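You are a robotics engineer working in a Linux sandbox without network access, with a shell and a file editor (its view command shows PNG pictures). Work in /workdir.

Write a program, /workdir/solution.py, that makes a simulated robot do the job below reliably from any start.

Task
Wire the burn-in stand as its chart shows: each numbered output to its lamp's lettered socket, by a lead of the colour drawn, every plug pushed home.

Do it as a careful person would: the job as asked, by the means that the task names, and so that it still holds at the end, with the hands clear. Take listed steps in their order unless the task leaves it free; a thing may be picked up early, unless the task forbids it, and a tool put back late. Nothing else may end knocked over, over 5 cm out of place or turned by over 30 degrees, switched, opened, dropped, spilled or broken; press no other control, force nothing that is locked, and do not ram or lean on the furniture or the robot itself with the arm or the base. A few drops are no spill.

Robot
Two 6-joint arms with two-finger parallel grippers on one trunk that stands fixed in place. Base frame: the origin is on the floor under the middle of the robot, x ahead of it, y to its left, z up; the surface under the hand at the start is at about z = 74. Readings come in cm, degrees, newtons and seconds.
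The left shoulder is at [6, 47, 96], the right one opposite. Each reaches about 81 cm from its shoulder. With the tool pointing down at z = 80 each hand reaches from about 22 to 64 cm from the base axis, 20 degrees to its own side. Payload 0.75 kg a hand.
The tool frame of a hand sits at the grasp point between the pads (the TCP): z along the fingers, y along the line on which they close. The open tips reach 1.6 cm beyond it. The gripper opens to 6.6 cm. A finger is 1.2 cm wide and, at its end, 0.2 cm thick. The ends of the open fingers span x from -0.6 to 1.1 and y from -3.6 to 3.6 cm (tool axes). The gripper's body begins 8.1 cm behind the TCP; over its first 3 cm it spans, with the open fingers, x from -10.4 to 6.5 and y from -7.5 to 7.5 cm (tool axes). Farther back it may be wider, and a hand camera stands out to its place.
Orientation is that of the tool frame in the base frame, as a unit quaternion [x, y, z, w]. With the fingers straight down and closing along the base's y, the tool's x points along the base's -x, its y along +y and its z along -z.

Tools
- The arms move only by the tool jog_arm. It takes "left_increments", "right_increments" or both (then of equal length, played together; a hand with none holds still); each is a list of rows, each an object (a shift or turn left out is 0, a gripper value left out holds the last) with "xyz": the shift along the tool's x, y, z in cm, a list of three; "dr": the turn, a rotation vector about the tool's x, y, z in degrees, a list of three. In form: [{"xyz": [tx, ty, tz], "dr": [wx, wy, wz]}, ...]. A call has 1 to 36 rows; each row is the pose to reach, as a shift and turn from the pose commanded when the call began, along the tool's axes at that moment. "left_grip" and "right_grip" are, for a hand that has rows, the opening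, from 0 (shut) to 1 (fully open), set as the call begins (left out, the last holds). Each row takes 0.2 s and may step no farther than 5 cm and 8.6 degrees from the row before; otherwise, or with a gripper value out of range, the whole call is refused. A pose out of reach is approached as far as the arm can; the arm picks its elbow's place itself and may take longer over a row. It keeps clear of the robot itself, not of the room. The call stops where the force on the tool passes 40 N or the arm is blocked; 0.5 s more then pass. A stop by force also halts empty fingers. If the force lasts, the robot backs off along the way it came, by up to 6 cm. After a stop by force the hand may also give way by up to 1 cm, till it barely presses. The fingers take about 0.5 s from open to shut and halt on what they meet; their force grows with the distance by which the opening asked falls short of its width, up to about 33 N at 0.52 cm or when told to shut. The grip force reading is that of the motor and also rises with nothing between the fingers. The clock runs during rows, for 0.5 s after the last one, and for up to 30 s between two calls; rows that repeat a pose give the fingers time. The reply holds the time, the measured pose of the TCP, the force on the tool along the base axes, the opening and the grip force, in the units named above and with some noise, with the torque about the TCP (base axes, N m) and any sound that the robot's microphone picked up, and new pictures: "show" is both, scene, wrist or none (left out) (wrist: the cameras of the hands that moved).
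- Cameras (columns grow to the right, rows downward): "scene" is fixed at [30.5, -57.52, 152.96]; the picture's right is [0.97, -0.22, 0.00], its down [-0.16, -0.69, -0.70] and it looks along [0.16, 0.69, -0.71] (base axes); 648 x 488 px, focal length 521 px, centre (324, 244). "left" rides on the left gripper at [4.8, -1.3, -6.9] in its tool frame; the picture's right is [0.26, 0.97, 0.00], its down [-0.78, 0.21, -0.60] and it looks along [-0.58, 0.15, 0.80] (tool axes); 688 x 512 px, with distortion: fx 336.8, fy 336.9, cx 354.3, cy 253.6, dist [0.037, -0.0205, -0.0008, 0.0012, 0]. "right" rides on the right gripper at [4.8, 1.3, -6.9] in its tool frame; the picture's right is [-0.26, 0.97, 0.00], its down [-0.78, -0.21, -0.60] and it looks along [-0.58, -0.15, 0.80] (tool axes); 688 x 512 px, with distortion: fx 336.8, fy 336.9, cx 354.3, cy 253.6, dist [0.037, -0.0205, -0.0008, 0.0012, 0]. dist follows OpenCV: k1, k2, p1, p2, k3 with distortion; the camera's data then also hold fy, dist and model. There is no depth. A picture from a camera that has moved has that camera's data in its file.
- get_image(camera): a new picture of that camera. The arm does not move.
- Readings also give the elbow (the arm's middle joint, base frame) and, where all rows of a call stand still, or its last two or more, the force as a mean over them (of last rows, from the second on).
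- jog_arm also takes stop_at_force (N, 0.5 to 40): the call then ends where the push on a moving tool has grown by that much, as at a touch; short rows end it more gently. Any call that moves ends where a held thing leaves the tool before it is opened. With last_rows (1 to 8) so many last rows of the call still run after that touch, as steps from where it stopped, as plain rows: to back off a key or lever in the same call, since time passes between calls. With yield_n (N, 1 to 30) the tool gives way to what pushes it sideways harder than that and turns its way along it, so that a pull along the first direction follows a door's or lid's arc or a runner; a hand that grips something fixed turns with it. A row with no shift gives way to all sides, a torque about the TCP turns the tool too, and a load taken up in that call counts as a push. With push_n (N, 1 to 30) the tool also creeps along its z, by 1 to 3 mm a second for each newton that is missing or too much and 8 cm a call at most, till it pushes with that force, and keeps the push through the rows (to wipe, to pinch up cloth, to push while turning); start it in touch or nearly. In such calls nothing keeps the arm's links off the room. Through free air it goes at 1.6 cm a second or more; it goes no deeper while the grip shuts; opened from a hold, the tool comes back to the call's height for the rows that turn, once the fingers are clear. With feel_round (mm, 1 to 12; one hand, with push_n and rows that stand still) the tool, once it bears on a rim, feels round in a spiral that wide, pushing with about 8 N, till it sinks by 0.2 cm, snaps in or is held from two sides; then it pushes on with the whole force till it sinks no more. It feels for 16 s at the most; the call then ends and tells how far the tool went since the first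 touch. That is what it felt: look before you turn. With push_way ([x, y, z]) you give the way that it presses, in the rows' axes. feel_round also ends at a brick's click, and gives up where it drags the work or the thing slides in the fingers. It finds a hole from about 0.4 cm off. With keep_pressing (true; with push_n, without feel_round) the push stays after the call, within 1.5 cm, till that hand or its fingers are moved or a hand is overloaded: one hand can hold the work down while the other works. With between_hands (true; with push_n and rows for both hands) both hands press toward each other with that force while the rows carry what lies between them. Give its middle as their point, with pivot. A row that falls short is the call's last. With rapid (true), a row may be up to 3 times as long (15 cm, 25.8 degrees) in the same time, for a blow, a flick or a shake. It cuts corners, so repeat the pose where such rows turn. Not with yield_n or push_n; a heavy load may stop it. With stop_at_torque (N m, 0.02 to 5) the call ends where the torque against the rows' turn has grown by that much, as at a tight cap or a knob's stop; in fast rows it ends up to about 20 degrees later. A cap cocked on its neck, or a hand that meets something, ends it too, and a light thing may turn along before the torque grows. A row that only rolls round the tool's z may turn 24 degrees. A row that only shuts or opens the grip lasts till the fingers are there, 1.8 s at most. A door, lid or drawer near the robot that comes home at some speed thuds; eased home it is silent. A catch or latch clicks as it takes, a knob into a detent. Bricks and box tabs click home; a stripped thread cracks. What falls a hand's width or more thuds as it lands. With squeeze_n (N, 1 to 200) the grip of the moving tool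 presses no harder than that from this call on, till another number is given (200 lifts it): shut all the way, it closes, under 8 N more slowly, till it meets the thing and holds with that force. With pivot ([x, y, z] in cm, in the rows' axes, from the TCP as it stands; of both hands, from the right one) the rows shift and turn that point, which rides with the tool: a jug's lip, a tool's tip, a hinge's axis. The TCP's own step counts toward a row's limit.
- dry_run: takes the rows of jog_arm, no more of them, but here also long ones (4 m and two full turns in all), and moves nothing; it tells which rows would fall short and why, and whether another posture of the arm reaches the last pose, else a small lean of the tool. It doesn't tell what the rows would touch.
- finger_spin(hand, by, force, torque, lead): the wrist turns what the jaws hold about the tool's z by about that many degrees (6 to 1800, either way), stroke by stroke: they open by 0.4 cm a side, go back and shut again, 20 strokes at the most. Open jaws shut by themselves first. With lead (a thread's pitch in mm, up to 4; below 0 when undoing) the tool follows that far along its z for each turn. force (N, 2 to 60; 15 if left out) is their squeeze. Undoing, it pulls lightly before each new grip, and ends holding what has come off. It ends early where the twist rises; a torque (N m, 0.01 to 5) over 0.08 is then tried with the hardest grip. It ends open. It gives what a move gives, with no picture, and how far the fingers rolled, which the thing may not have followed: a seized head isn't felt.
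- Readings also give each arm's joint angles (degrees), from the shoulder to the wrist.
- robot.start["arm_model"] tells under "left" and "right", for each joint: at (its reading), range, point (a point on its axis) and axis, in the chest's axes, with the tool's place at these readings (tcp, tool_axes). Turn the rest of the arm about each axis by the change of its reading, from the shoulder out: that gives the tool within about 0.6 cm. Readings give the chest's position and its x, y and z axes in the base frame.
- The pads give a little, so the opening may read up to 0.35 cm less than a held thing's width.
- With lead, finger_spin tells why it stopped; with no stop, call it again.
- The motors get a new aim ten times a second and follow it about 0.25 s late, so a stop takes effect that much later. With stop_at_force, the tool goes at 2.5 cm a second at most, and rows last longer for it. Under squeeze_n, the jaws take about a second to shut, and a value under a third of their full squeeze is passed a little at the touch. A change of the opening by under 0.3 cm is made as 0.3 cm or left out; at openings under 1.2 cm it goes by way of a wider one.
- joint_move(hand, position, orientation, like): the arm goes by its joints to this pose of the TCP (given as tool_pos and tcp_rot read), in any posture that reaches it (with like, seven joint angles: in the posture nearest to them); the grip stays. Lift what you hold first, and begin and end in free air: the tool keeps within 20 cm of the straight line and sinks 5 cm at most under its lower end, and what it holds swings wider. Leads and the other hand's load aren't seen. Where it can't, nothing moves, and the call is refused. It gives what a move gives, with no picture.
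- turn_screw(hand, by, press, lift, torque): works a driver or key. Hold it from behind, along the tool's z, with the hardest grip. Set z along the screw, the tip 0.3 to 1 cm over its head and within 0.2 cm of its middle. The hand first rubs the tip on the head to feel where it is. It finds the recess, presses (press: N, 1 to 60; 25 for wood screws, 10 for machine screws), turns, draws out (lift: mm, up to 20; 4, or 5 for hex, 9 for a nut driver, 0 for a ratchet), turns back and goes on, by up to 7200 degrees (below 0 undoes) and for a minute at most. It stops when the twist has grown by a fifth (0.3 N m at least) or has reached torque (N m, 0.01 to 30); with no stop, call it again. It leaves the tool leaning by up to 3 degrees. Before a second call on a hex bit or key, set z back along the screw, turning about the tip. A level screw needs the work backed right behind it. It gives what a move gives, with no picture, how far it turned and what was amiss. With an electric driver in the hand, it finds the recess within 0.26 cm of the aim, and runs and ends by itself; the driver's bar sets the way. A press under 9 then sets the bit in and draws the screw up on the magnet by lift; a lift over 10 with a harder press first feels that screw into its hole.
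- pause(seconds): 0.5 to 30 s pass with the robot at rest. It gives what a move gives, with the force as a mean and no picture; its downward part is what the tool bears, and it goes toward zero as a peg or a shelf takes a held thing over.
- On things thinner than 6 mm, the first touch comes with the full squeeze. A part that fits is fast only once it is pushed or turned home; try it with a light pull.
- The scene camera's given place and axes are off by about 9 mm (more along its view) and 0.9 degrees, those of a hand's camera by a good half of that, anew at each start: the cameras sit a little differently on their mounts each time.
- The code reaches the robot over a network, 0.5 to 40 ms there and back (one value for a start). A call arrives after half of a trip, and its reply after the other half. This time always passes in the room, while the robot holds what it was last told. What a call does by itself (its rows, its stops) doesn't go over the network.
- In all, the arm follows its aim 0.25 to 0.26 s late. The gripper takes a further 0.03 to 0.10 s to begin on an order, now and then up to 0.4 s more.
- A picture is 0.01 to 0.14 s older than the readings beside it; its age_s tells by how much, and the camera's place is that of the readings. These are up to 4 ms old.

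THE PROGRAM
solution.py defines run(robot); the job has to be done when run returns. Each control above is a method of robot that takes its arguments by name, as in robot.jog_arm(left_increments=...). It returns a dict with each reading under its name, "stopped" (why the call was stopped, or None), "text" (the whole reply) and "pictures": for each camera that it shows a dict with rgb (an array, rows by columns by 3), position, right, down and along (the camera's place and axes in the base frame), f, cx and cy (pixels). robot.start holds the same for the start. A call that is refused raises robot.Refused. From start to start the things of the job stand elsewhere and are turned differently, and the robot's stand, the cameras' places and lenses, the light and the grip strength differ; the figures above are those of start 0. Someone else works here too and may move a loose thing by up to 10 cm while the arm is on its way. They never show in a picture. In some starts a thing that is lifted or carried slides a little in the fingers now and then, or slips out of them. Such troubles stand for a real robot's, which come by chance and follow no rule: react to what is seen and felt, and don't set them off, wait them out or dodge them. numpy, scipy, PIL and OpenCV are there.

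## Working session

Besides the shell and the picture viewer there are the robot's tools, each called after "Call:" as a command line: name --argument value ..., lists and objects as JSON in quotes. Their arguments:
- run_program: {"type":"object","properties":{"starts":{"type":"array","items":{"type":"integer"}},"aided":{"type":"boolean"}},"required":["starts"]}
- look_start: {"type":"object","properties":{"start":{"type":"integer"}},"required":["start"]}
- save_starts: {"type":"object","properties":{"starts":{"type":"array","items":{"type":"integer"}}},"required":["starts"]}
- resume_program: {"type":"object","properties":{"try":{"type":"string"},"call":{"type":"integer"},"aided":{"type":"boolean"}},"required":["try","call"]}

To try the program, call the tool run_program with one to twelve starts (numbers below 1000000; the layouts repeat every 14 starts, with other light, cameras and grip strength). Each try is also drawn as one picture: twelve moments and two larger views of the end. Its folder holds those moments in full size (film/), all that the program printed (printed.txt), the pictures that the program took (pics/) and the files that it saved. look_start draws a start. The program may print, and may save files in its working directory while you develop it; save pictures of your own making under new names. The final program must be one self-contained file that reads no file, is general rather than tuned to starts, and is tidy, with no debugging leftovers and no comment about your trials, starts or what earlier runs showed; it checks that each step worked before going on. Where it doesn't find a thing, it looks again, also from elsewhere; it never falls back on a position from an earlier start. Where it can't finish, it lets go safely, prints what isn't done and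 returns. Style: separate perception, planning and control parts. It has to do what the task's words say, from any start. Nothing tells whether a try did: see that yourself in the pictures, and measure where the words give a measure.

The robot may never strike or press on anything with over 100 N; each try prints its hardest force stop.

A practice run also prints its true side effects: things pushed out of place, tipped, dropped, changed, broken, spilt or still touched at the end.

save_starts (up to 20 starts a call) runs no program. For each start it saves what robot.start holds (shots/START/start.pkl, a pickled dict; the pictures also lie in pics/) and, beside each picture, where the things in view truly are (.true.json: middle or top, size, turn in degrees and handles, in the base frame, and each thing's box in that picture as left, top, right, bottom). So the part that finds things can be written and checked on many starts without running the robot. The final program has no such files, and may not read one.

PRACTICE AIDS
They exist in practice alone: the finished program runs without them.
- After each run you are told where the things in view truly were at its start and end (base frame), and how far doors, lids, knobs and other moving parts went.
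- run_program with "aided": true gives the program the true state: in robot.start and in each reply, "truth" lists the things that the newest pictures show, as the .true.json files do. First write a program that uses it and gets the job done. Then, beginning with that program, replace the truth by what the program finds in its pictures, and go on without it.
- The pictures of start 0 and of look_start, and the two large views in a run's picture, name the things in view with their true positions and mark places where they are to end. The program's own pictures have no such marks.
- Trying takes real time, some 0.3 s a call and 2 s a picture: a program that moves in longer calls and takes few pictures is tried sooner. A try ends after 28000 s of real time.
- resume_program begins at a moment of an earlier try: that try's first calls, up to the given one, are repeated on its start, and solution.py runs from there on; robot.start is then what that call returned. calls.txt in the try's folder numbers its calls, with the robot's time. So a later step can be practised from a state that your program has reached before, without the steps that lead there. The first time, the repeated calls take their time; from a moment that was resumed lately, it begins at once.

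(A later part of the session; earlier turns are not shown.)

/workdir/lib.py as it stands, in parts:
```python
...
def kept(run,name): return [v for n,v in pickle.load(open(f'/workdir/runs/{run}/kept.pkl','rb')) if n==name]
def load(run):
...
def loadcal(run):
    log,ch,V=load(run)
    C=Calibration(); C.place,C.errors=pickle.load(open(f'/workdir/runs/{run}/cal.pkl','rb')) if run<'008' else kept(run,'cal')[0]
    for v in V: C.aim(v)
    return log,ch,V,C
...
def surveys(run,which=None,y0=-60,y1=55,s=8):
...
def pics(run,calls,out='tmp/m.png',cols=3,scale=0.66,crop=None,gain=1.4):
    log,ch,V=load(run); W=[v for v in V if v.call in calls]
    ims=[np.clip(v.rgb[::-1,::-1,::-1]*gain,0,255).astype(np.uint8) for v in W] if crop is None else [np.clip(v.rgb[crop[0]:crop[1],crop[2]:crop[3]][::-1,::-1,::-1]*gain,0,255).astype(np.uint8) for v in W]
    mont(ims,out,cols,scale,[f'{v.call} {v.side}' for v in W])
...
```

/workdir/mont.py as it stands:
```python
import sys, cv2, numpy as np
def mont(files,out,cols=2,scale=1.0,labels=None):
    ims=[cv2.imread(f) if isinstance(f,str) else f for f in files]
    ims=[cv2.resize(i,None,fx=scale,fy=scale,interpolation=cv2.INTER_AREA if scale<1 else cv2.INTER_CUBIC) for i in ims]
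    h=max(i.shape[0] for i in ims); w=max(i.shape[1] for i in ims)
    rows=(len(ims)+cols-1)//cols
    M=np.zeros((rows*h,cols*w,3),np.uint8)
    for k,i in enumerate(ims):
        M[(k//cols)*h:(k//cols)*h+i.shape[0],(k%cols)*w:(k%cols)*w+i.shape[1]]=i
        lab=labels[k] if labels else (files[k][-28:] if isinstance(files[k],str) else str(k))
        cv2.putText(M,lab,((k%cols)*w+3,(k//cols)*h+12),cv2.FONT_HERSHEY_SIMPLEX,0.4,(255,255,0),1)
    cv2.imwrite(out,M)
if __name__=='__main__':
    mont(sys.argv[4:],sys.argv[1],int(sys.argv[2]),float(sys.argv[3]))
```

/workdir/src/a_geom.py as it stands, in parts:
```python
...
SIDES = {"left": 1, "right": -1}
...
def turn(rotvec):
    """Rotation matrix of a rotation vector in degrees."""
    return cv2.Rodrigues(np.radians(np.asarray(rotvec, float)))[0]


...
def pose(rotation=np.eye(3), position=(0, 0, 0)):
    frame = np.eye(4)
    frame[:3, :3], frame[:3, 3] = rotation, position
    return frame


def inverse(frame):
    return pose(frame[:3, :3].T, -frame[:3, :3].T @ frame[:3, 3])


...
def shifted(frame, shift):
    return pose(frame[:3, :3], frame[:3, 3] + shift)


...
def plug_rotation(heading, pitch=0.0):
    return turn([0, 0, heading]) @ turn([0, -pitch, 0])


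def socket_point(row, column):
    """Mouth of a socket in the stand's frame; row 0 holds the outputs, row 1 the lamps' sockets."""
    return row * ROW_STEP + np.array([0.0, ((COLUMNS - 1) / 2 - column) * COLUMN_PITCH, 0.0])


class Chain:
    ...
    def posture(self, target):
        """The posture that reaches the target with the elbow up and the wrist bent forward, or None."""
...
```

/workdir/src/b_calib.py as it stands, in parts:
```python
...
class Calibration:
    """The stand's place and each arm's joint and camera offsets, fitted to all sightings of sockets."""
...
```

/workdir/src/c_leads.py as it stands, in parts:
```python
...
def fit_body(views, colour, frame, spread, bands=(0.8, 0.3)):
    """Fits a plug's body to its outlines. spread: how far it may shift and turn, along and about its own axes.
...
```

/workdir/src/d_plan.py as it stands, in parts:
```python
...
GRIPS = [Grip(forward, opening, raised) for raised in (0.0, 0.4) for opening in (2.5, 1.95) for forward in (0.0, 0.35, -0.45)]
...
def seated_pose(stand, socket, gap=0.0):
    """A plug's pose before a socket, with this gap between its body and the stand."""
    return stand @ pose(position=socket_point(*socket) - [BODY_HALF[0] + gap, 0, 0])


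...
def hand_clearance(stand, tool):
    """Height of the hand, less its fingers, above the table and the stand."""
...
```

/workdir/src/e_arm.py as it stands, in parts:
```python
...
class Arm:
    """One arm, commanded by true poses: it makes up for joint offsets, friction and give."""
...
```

```bash
cd /workdir && awk '/call 112$/,/survey/' runs/010_start6/notes.txt | grep -E "push|transfer" | cut -c1-150;  awk '/call 57$/,/survey/' runs/010_start3/notes.txt | grep -E "push|transfer" | cut -c1-150; awk '/call 352$/,/survey/' runs/010_start2/notes.txt | cut -c1-250; awk '/call 408$/,/survey/' runs/010_start2/notes.txt | grep -v "near 1.8" | cut -c1-150 | head -30; grep -B3 "call 185" runs/010_start2/notes.txt | cut -c1-150; ls runs/010_start6
```

```text
transfer red [41.54 26.39 74.67] 100 -> (0, 0) left lean 22 grip 1 cost 0.4 down [ 0.  -3.5] call 112
 push 2 [-0.8   0.1   0.05] [-8.44  3.31  4.28] None call 124
 push 7 [-0.65  0.09  0.07] [-11.14   2.69   3.21] None call 125
 push 13 [-0.5   0.12  0.09] [-16.82   2.53   3.04] None call 126
 push 19 [-0.27  0.14  0.07] [-23.2    2.9    3.82] None call 127
 push 25 [-0.23  0.13  0.07] [-29.98   4.5    3.87] None call 128
 push 31 [-0.2   0.14  0.09] [-34.5    3.8    3.11] snap call 129
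transfer yellow [41.91 37.87 74.78] 20 -> (1, 0) left lean 28 grip 0 cost 0.0 down [0. 0.] call 57
 push 2 [-0.64  0.08  0.08] [-3.    0.37  0.15] None call 67
 push 7 [-0.45  0.03 -0.14] [-7.94  0.11 -1.02] None call 68
 push 13 [-0.2   0.01 -0.13] [-12.06  -0.6   -1.75] None call 69
 push 19 [ 0.15  0.02 -0.15] [-13.33  -0.09  -4.88] snap call 70
transfer yellow [42.66 31.87 74.81] 10 -> (1, 0) left lean 28 grip 7 cost 0.0 down [0. 0.] call 352
 approach 1 [-0.21 -0.06  0.03 -4.64  8.97 -1.88] 0.87 3.5 z 0.92
 approach 2 [-0.18 -0.04 -0.01 -5.45  9.66 -1.72] 0.87 6.6 z 0.87
 half [ 0.06 -0.05  0.06 -0.48 -0.14  0.08]
 down [-0.01  0.07 -0.01 -0.07  0.11  0.25] [-0.9  0.5  1.9]
 shut 1.17 [-0.02  0.06  0.03  0.23 -0.08 -0.15]
 held [-0.18 -0.2   0.16 -2.25  3.13 -2.48] 0.83 2.1 1.17
 held [-0.81 -0.35  0.56 -1.86  2.47 -1.1 ] 0.77 1.9 1.17
 near 1.8 [-2.22 -1.13 -0.02] [-1.65 -0.55 -1.03 -1.37  0.06  0.72] [-0.    0.06 -0.05]
 near 1.35 [-2.15 -1.12 -0.4 ] [-2.18 -0.53 -1.45 -1.65 -0.64  0.74] [-0.    0.06 -0.05]
 held [-1.21 -0.51  0.72 -0.64  2.82  1.35] 0.73 1.5 1.18
 near 1.8 [-3.1  -1.49 -0.58] [-2.83 -0.34 -1.7  -3.22 -1.3   1.77] [-0.    0.06 -0.05]
 near 1.35 [-2.68 -1.44 -0.71] [-2.81 -0.2  -2.75 -1.12 -1.29 -0.27] [-0.    0.06 -0.05]
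 held [ -1.56  -0.54   1.1   -1.09 -11.18   0.96] 0.8 1.1 1.19
   STOPPED 368 stopped in row 13 (left hand): the force on the tool passed its limit at 40 N (the readings are from after the stop); the commanded pose is now the me
SETBACK the arm was stopped on its way call 369
   REACH 370 ["left hand out of reach, approached as far as the arm can: row 1 (row 1: the arm can't take that pose from this posture; short by 0.0 cm and 4.0 degrees)"]
STEP SETBACK the arm was stopped on its way
  -- t 1003.8 371 cpu 141.94860875
LINE (1, 0, 1) None
survey 21 46 5 loose 4 doubts [4, 4, None, None] [((1, 3), None, None), ((0, 3), None, None), ((0, 2), (1, 1), 7), ((0, 1), None, None)] leads  r41/0 y-16/4 r-27/0 t 1017.4
transfer yellow [45.14 36.07 74.95] 82 -> (1, 0) left lean 16 grip 0 cost 0.7 down [0. 0.] call 408
 approach 1 [  0.09   0.16  -0.37 -11.9   12.88  -9.94] 0.93 3.5 z 0.66
 approach 2 [ -0.02   0.67  -0.92 -10.57  -0.01 -13.03] 0.87 7.2 z 0.1
 half [-0.03  0.11 -0.06  0.02  0.28  0.23]
 down [-0.19  0.14 -0.1   0.17  0.31  0.09] [-2.5 -0.4  1.5]
   HEARD 414 pop
 shut 1.19 [-0.26  0.04 -0.1   0.16  0.41 -0.11]
 held [-0.58 -0.05  0.76 -2.59  2.21 -0.8 ] 0.89 2.8 1.19
 held [-0.17 -0.09  0.18 -2.35  0.81 -0.6 ] 0.89 2.7 1.19
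 near 1.35 [-1.45 -0.63 -0.07] [-1.18 -0.62 -1.03 -0.66 -0.09  0.15] [-0.    0.03 -0.02]
 held [-0.14 -0.09  0.13 -2.21  0.46 -0.86] 0.88 2.7 1.19
 near 1.35 [-1.51 -0.52 -0.02] [-1.26 -0.51 -1.34 -0.23  0.32 -0.29] [-0.    0.03 -0.02]
 held [-0.21 -0.17  0.37 -1.57 -2.75 -0.48] 0.88 2.4 1.19
 near 1.35 [-1.47 -0.68 -0.07] [-1.31 -0.55 -1.24 -0.46  0.17 -0.09] [-0.    0.03 -0.02]
 push 2 [-3.09 -0.3   0.4 ] [-2.87 -1.82 -1.25] None call 428
 held [ 0.3   0.24 -0.39 -1.25  1.45 -0.56] 0.88 2.8 1.19
 held [-0.34 -0.25  0.32 -1.54  0.66 -0.  ] 0.88 2.4 1.19
 near 1.35 [-1.55 -0.54 -0.01] [-1.21 -0.38 -1.49 -1.04  0.12  0.1 ] [-0.    0.07  0.01]
 held [-0.21 -0.19  0.46 -0.78 -6.96 -0.77] 0.89 2.3 1.19
 near 1.35 [-1.63 -0.7  -0.04] [-1.45 -0.23 -1.81 -0.14  0.65 -0.77] [-0.    0.07  0.01]
 held [ 0.22  0.18 -0.18 -0.08 -1.71 -1.64] 0.88 2.4 1.19
 near 1.35 [-1.54 -0.6  -0.05] [-1.29 -0.43 -1.38 -0.36  0.15 -0.52] [-0.    0.07  0.01]
 push 2 [-3.12 -0.27  0.31] [-2.27 -1.39 -1.42] None call 443
 push 7 [-2.88 -0.33  0.53] [-2.42 -1.9  -1.26] None call 444
 held [ 0.15  0.12 -0.37 -0.    1.79 -0.98] 0.91 2.6 1.19
 held [-0.11 -0.07  0.01 -1.12  4.31  0.23] 0.89 2.6 1.19
 near 1.35 [-1.46 -0.57 -0.16] [-1.27 -0.72 -1.07 -0.23  0.05 -0.53] None
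 held [-0.36 -0.26  0.32 -1.22  3.91  0.92] 0.86 2.3 1.19
 near 1.35 [-1.77 -0.53 -0.11] [-1.3  -0.65 -1.44 -1.34 -0.14  0.06] None
 held [ -0.33  -0.4    0.84  -0.74 -16.76   0.18] 0.88 2.0 1.19
survey -10 24 6 loose 9 doubts [4, None, 4, None, 4, None, 4, None, None] [((0, 4), (1, 3), 6), ((0, 5), (1, 4), 8)] leads  r41/0 y32/1 y22/1 r21/0 y-
 option [37.8  20.79 74.75] -13 (0, 3) cost 2.8 grip 0.0 0.0
 option [36.29 16.26 74.6 ] -19 (1, 5) cost 1.0 grip 0.0 None
transfer red [37.8  20.79 74.75] -13 -> (0, 3) left lean 28 grip 0 cost 0.0 down [-0.04  3.5 ] call 185
calls.txt
film
film.png
kept.pkl
log.pkl
notes.txt
pics
printed.txt
solution.py
```

```bash
cd /workdir && cat > an11.py <<'E'
exec(open('lib.py').read())
run='010_start2'
pics(run,list(range(352,373))+list(range(409,418)),'tmp/m2.png',cols=4,scale=0.5)
E
python3 an11.py
```

```text
(no output)
```

View /workdir/tmp/m2.png

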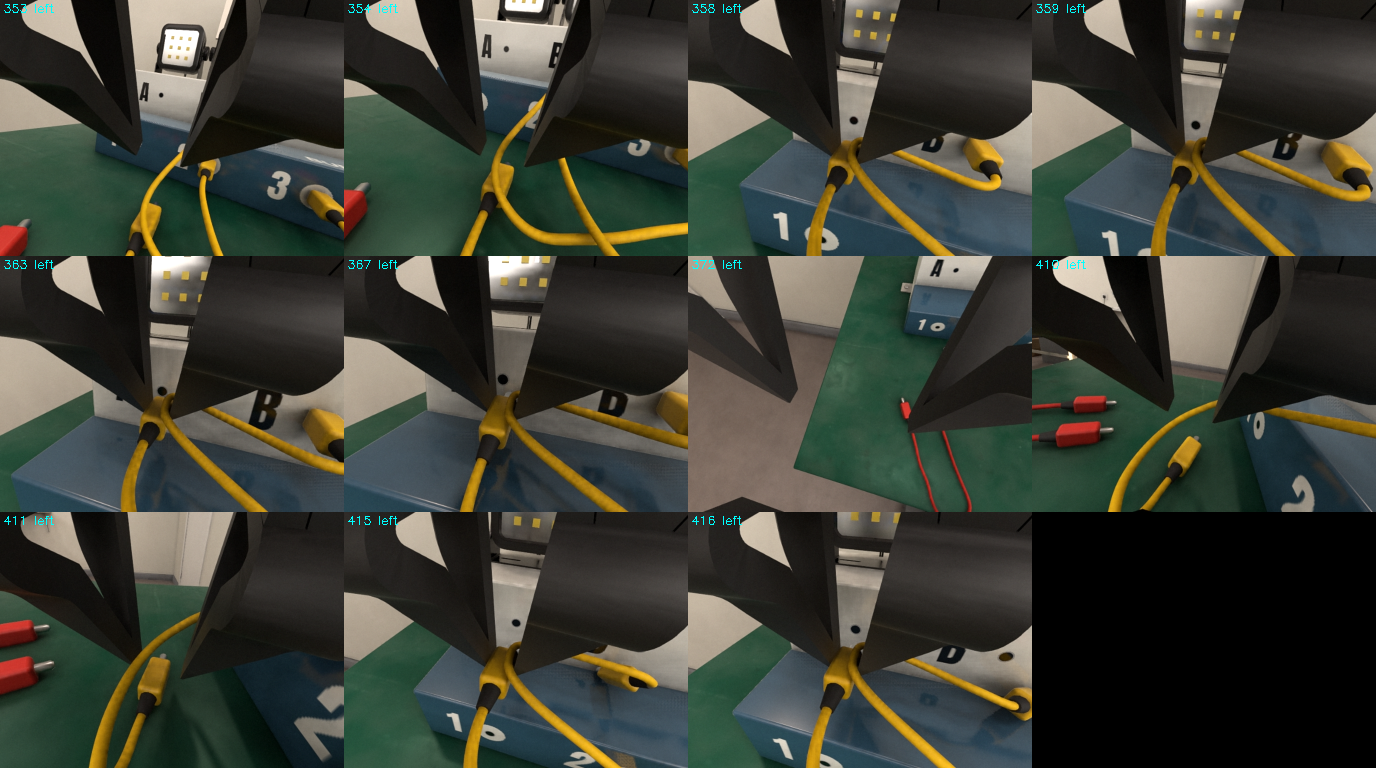

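```bash
cd /workdir && cat > an12.py <<'E'
exec(open('lib.py').read())
log=pickle.load(open('runs/010_start0/log.pkl','rb'))
class Rb: start=log[0][2]
C=Calibration(); C.place,C.errors=kept('010_start0','cal')[0]
C.place=np.array([51.3,0,77,0.]); 
for s in SIDES: C.errors[s]=C.errors[s]*0
A={s:Arm(Rb,s,C) for s in SIDES}
st=C.stand; a=A['left']
print(a.chain.limits.T)
for row in (0,1):
  for roll in (0,-10,-20,-30):
    out=[]
    for lean in (16,22,28,35,42,48):
        lim=None
        for y in np.arange(20,-25,-1):
            T=shifted(st,[0,y-socket_point(0,0)[1],0]); F=seated_pose(T,(row,0),-0.3)@pose(turn([roll,0,0]))
            tool=F@GRIPS[0].tool(lean); q=a.posture(tool)
            if q is None or q[2]<28 or q[4]<8: break
            lim=y,q
        out.append(f"{lim[0] if lim else None}({hand_clearance(st,tool):.1f},{lim[1][2]:.0f},{lim[1][4]:.0f})" if lim else '-')
    print(row,roll,out)
print('grasp: min y for left arm by heading; rows x, lean')
for x in (30,36,42,46):
  for lean in (0,16,28,35):
    out=[]
    for h in (-150,-120,-90,-60,-30,0,30,60,90,120,150,180):
        ok=[y for y in np.arange(-25,52,1.5) if (q:=a.posture(pose(plug_rotation(h),[x,y,74.65])@GRIPS[0].tool(lean))) is not None and q[2]>25 and q[4]>8]
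        out.append(f"{ok[0]:.0f}..{ok[-1]:.0f}" if ok else '-')
    print(x,lean,' '.join(f'{o:>8}' for o in out))
E
python3 an12.py; python3 - <<'E'
import json,glob
f=sorted(glob.glob('/workdir/shots/*/pics/*scene*true.json'))[0]; d=json.load(open(f)); print(str(d)[:600])
E
```

```text
[[-175. -104.    2. -175. -105. -175.]
 [ 175.   70.  178.  175.  126.  175.]]
0 0 ['4(4.3,45,64)', '2(4.5,44,61)', '1(4.6,47,57)', '-1(6.8,46,56)', '-1(5.7,52,51)', '-1(4.8,56,50)']
0 -10 ['0(3.6,43,57)', '-1(3.8,47,52)', '-3(3.9,44,50)', '-3(6.2,51,45)', '-4(5.3,51,44)', '-4(4.3,54,44)']
0 -20 ['-3(2.7,45,48)', '-4(3.0,48,42)', '-', '-', '-', '-']
0 -30 ['-6(1.2,46,39)', '-7(1.9,49,33)', '17(2.1,108,8)', '18(4.7,113,12)', '-', '12(3.1,108,26)']
1 0 ['9(2.3,35,73)', '6(3.1,32,70)', '4(3.7,33,66)', '2(10.4,35,62)', '1(10.3,41,56)', '0(10.1,43,54)']
1 -10 ['5(1.6,33,67)', '3(2.4,35,62)', '1(3.0,36,57)', '-1(9.7,36,54)', '-2(9.6,40,49)', '-2(9.5,46,46)']
1 -20 ['2(0.5,37,58)', '0(1.2,38,52)', '-2(1.8,38,48)', '-3(8.9,42,43)', '-', '-5(8.6,43,40)']
1 -30 ['-1(-1.0,39,49)', '-3(-0.3,40,43)', '-5(0.2,39,39)', '-', '-', '17(7.6,105,14)']
grasp: min y for left arm by heading; rows x, lean
30 0   -6..52   -6..52   -4..52   -4..52   -6..52   -6..52   -6..52   -6..52   -6..52   22..52   -6..52   -6..41
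30 16   -6..50   -8..52  -10..52  -12..52  -10..52   -7..36   -4..48   -1..52    0..52   26..52    0..52   -2..36
30 28   -4..47  -10..52  -14..52  -14..52  -13..52   -8..36   -2..46    2..52    5..52   30..52    5..52    0..34
30 35   -4..44  -12..52  -16..52  -16..52  -13..22   -8..30   -1..38    4..50    8..52   32..52    8..52    4..34
36 0   -2..52   -2..52   -1..52   -1..52   -1..52   -2..52   -2..52   -2..52   -2..52   14..52   -2..52   -2..40
36 16   -1..52   -6..52   -7..52   -8..52   -7..52   -6..40   -2..52    0..52    4..52   18..52    4..52    2..36
36 28    0..50   -7..52  -12..52  -13..52  -10..52   -6..41   -1..52    5..52    8..52   22..52   10..52    6..34
36 35    2..48   -7..52  -13..52  -14..52  -12..52   -7..35    0..47    6..52   11..52   22..52   14..52   10..34
42 0    2..52    2..52    2..52    2..52    2..52    2..52    2..52    2..52    2..52    8..52    2..52    2..38
42 16    4..52    0..52   -2..52   -4..52   -4..52   -1..52    2..52    5..52    8..52   11..52   10..52    6..35
42 28    6..52   -1..52   -7..52   -8..52   -7..52   -4..52    2..52    8..52   12..52   16..52   41..52   12..34
42 35    8..52   -1..52   -8..52  -12..52   -8..52   -4..40    4..52   10..52   16..52   20..52   42..52   17..34
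46 0    5..52    5..52    6..52    6..52    6..52    6..52    5..52    5..52    5..52    5..52    5..52    5..38
46 16    8..52    4..52    0..52   -1..52   -1..52    0..52    5..52    8..52   11..52   12..52   38..52   11..35
46 28   12..52    4..52   -2..52   -6..52   -6..52   -1..36    5..52   11..52   16..52   20..52   40..52   18..34
46 35   16..52    4..52   -6..52   -8..52   -7..52   -2..41    5..52   12..52   18..52   24..52   40..52   24..34
{'time_s': 0.0, 'things': [{'name': 'red lead', 'centre': [30.0, 19.2, 74.3], 'corners': [[24.3, 20.8, 74.2], [24.1, 17.5, 74.2], [37.2, 16.9, 74.6], [37.2, 21.5, 74.6]], 'top_z': 74.7, 'box': [216, 243, 283, 273]}, {'name': 'red plug', 'centre': [39.2, 21.5, 74.6], 'size': [1.3, 1.3, 4.6], 'yaw': -90.0, 'tilt': 90, 'foot_top_z': [74.0, 75.3], 'box': [279, 238, 301, 247]}, {'name': 'red plug', 'centre': [39.2, 16.9, 74.6], 'size': [1.3, 1.3, 4.6], 'yaw': -90.0, 'tilt': 90, 'foot_top_z': [74.0, 75.3], 'box': [283, 253, 305, 263]}, {'name': 'yellow lead', 'centre': [26.1, 29.4, 74.3], 'corners':
```

```bash
cd /workdir && cat > an13.py <<'E'
exec(open('lib.py').read())
for run in ('010_start3','010_start6','010_start2'):
    log,ch,V,C=loadcal(run); S=kept(run,'survey')
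    wide=[k for k,(c,n,p) in enumerate(S) if n>=12]
    for k in wide[-3:]:
        call,n,plugs=S[k]; W=[v for v in V if v.call<call][-n:]
        out=[]; t=time.time()
        for c,F,q,sock,cord,doubt in sorted([p for p in plugs if p[3]],key=lambda p:p[3]):
            seen,match,area=fit_body(W,c,F,[0.5,0.15,0.15,20,3,3])
            d=inverse(F)@seen
            out.append(f"{sock[0]}{sock[1]}:{d[0,3]:.2f}/{match:.2f}/{area:.0f}")
        print(run,call,' '.join(out),round(time.time()-t,1))
E
python3 an13.py
```

```text
010_start3 422 00:0.06/0.93/17 01:0.05/0.89/19 04:-0.07/0.89/20 06:-0.11/0.92/13 07:-0.12/0.92/20 10:0.03/0.82/20 11:0.06/0.86/18 12:0.04/0.88/16 13:0.03/0.84/10 16:-0.20/0.80/14 17:-0.09/0.84/18 3.1
010_start3 503 00:0.07/0.93/17 01:0.02/0.88/19 02:-0.03/0.92/19 04:-0.22/0.90/21 06:-0.10/0.92/14 07:-0.12/0.92/19 10:0.00/0.83/21 11:0.09/0.86/18 12:0.07/0.88/17 13:-0.26/0.84/10 16:-0.17/0.81/14 17:-0.03/0.83/17 3.4
010_start3 674 00:0.03/0.95/19 01:-0.02/0.88/18 02:-0.02/0.89/15 03:-0.02/0.93/20 04:-0.27/0.90/12 05:-0.10/0.92/16 06:-0.10/0.89/12 07:-0.13/0.91/10 10:-0.01/0.87/14 11:-0.02/0.87/21 12:0.09/0.86/16 13:-0.22/0.82/15 15:-0.15/0.86/13 16:-0.17/0.82/18 17:-0.03/0.80/11 4.0
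010_start6 588 00:-0.41/0.91/17 01:-0.13/0.88/22 02:-0.09/0.89/18 03:0.00/0.90/16 04:-0.02/0.92/21 07:0.05/0.90/25 10:-0.25/0.87/19 11:-0.26/0.84/13 12:-0.15/0.85/10 13:-0.08/0.84/10 15:-0.02/0.84/10 16:0.06/0.83/19 2.8
010_start6 603 00:-0.37/0.90/15 01:-0.13/0.88/22 02:-0.11/0.91/17 03:0.00/0.91/16 04:-0.02/0.92/21 07:0.01/0.91/24 10:-0.23/0.88/19 11:-0.27/0.84/14 12:-0.17/0.86/10 13:-0.15/0.84/10 15:0.10/0.83/10 16:-0.00/0.85/17 3.0
010_start6 616 00:-0.40/0.92/15 01:-0.20/0.86/16 02:-0.10/0.91/20 03:-0.05/0.92/14 04:-0.02/0.88/16 07:0.05/0.91/19 10:-0.26/0.86/14 11:-0.15/0.84/14 12:-0.10/0.83/11 13:-0.32/0.85/12 15:0.03/0.86/17 16:0.03/0.83/16 2.6
010_start2 116 04:-0.11/0.91/17 13:-0.16/0.83/10 0.4
010_start2 324 02:-0.15/0.91/23 03:-0.02/0.93/12 04:-0.05/0.90/15 05:-0.13/0.91/15 11:-0.13/0.86/13 13:-0.18/0.85/10 14:-0.04/0.85/14 1.6
010_start2 646 00:-0.03/0.92/21 01:-0.16/0.86/21 02:-0.16/0.90/15 03:0.00/0.89/18 04:-0.20/0.86/11 05:-0.15/0.90/15 07:-0.02/0.91/11 11:2.70/0.00/4 12:0.05/0.87/14 13:-0.18/0.87/18 14:-0.15/0.85/12 16:-0.03/0.86/16 3.4
```

```bash
cd /workdir && cat > an11.py <<'E'
exec(open('lib.py').read())
run='010_start3'
calls=[c for c,n,p in kept(run,'survey')]; print(calls)
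ims=surveys(run,[k for k,c in enumerate(calls) if c in (389,428,444,469,510,535,558,582)],y0=-18,y1=34,s=8)
mont(ims,'tmp/m.png',4,1.0)
pics(run,list(range(429,438)),'tmp/m2.png',cols=3,scale=0.5)
log=pickle.load(open(f'runs/{run}/log.pkl','rb')); r=log[434][2]; print(r['stopped'], r['left_tool_pos'], r['left_wrist_force'], log[433][2]['left_wrist_force'], len(log[434][1]['left_increments']), log[433][2]['left_tool_pos'])
E
python3 an11.py; awk '/call 428$/,/survey/' runs/010_start3/notes.txt | cut -c1-150; grep -B3 "call 558" runs/010_start3/notes.txt | cut -c1-150
```

```text
[38, 43, 57, 79, 102, 116, 150, 157, 190, 196, 211, 216, 238, 270, 276, 309, 315, 340, 366, 389, 422, 428, 444, 469, 488, 503, 510, 535, 558, 582, 599, 610, 616, 627, 633, 644, 650, 661, 674]
stopped in row 24 (left hand): the force on the tool changed by as much as was asked; the commanded pose now lies on the row's line, as far along as the tool got [45.56, 17.05, 86.71] [3.2, -4.3, -2.7] [-1.0, 0.9, 0.1] 33 [43.47, 8.56, 76.75]
transfer yellow [42.21  8.55 74.69] -74 -> (0, 2) left lean 28 grip 1 cost 0.0 down [0. 0.] call 428
 approach 1 [-0.19  0.37  0.21 -4.48  7.89  0.78] 0.83 3.7 z 0.96
 approach 2 [-0.11  0.11  0.02  1.94  6.53  0.92] 0.84 6.5 z 0.77
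 half [ 0.18 -0.07  0.21  0.04 -0.22  0.34]
 down [-0.05  0.21 -0.12  0.06 -0.05  0.17] [-2.   1.4  1.7]
 shut 1.21 [-0.14  0.37 -0.2   0.38  0.47  0.51]
   STOPPED 434 stopped in row 24 (left hand): the force on the tool changed by as much as was asked; the commanded pose now lies on the row's line, as
SETBACK the arm was stopped on its way call 435
STEP SETBACK the arm was stopped on its way
  -- t 1140.9 438 cpu 118.428781668
LINE (2, 1, 1) None
survey 12 37 5 loose 6 doubts [4, None, 4, None, 6, None] [((0, 1), (1, 0), 9), ((0, 0), (1, 2), 6), ((0, 4), (1, 3), 6), ((1, 1), None, 6)] leads  r2
survey -10 8 5 loose 2 doubts [5, 5] [((1, 2), None, None), ((1, 6), None, None), ((0, 4), (1, 3), 8), ((0, 6), None, None), ((1, 7), None, None), ((0
 option [36.36  1.29 74.35] 11 (1, 4) cost 9 grip 0.0 0.5
 option [34.3   4.62 74.73] 45 (0, 5) cost 0.0 grip 0.0 0.0
transfer red [34.3   4.62 74.73] 45 -> (0, 5) right lean 28 grip 0 cost 0.0 down [0. 0.] call 558
```

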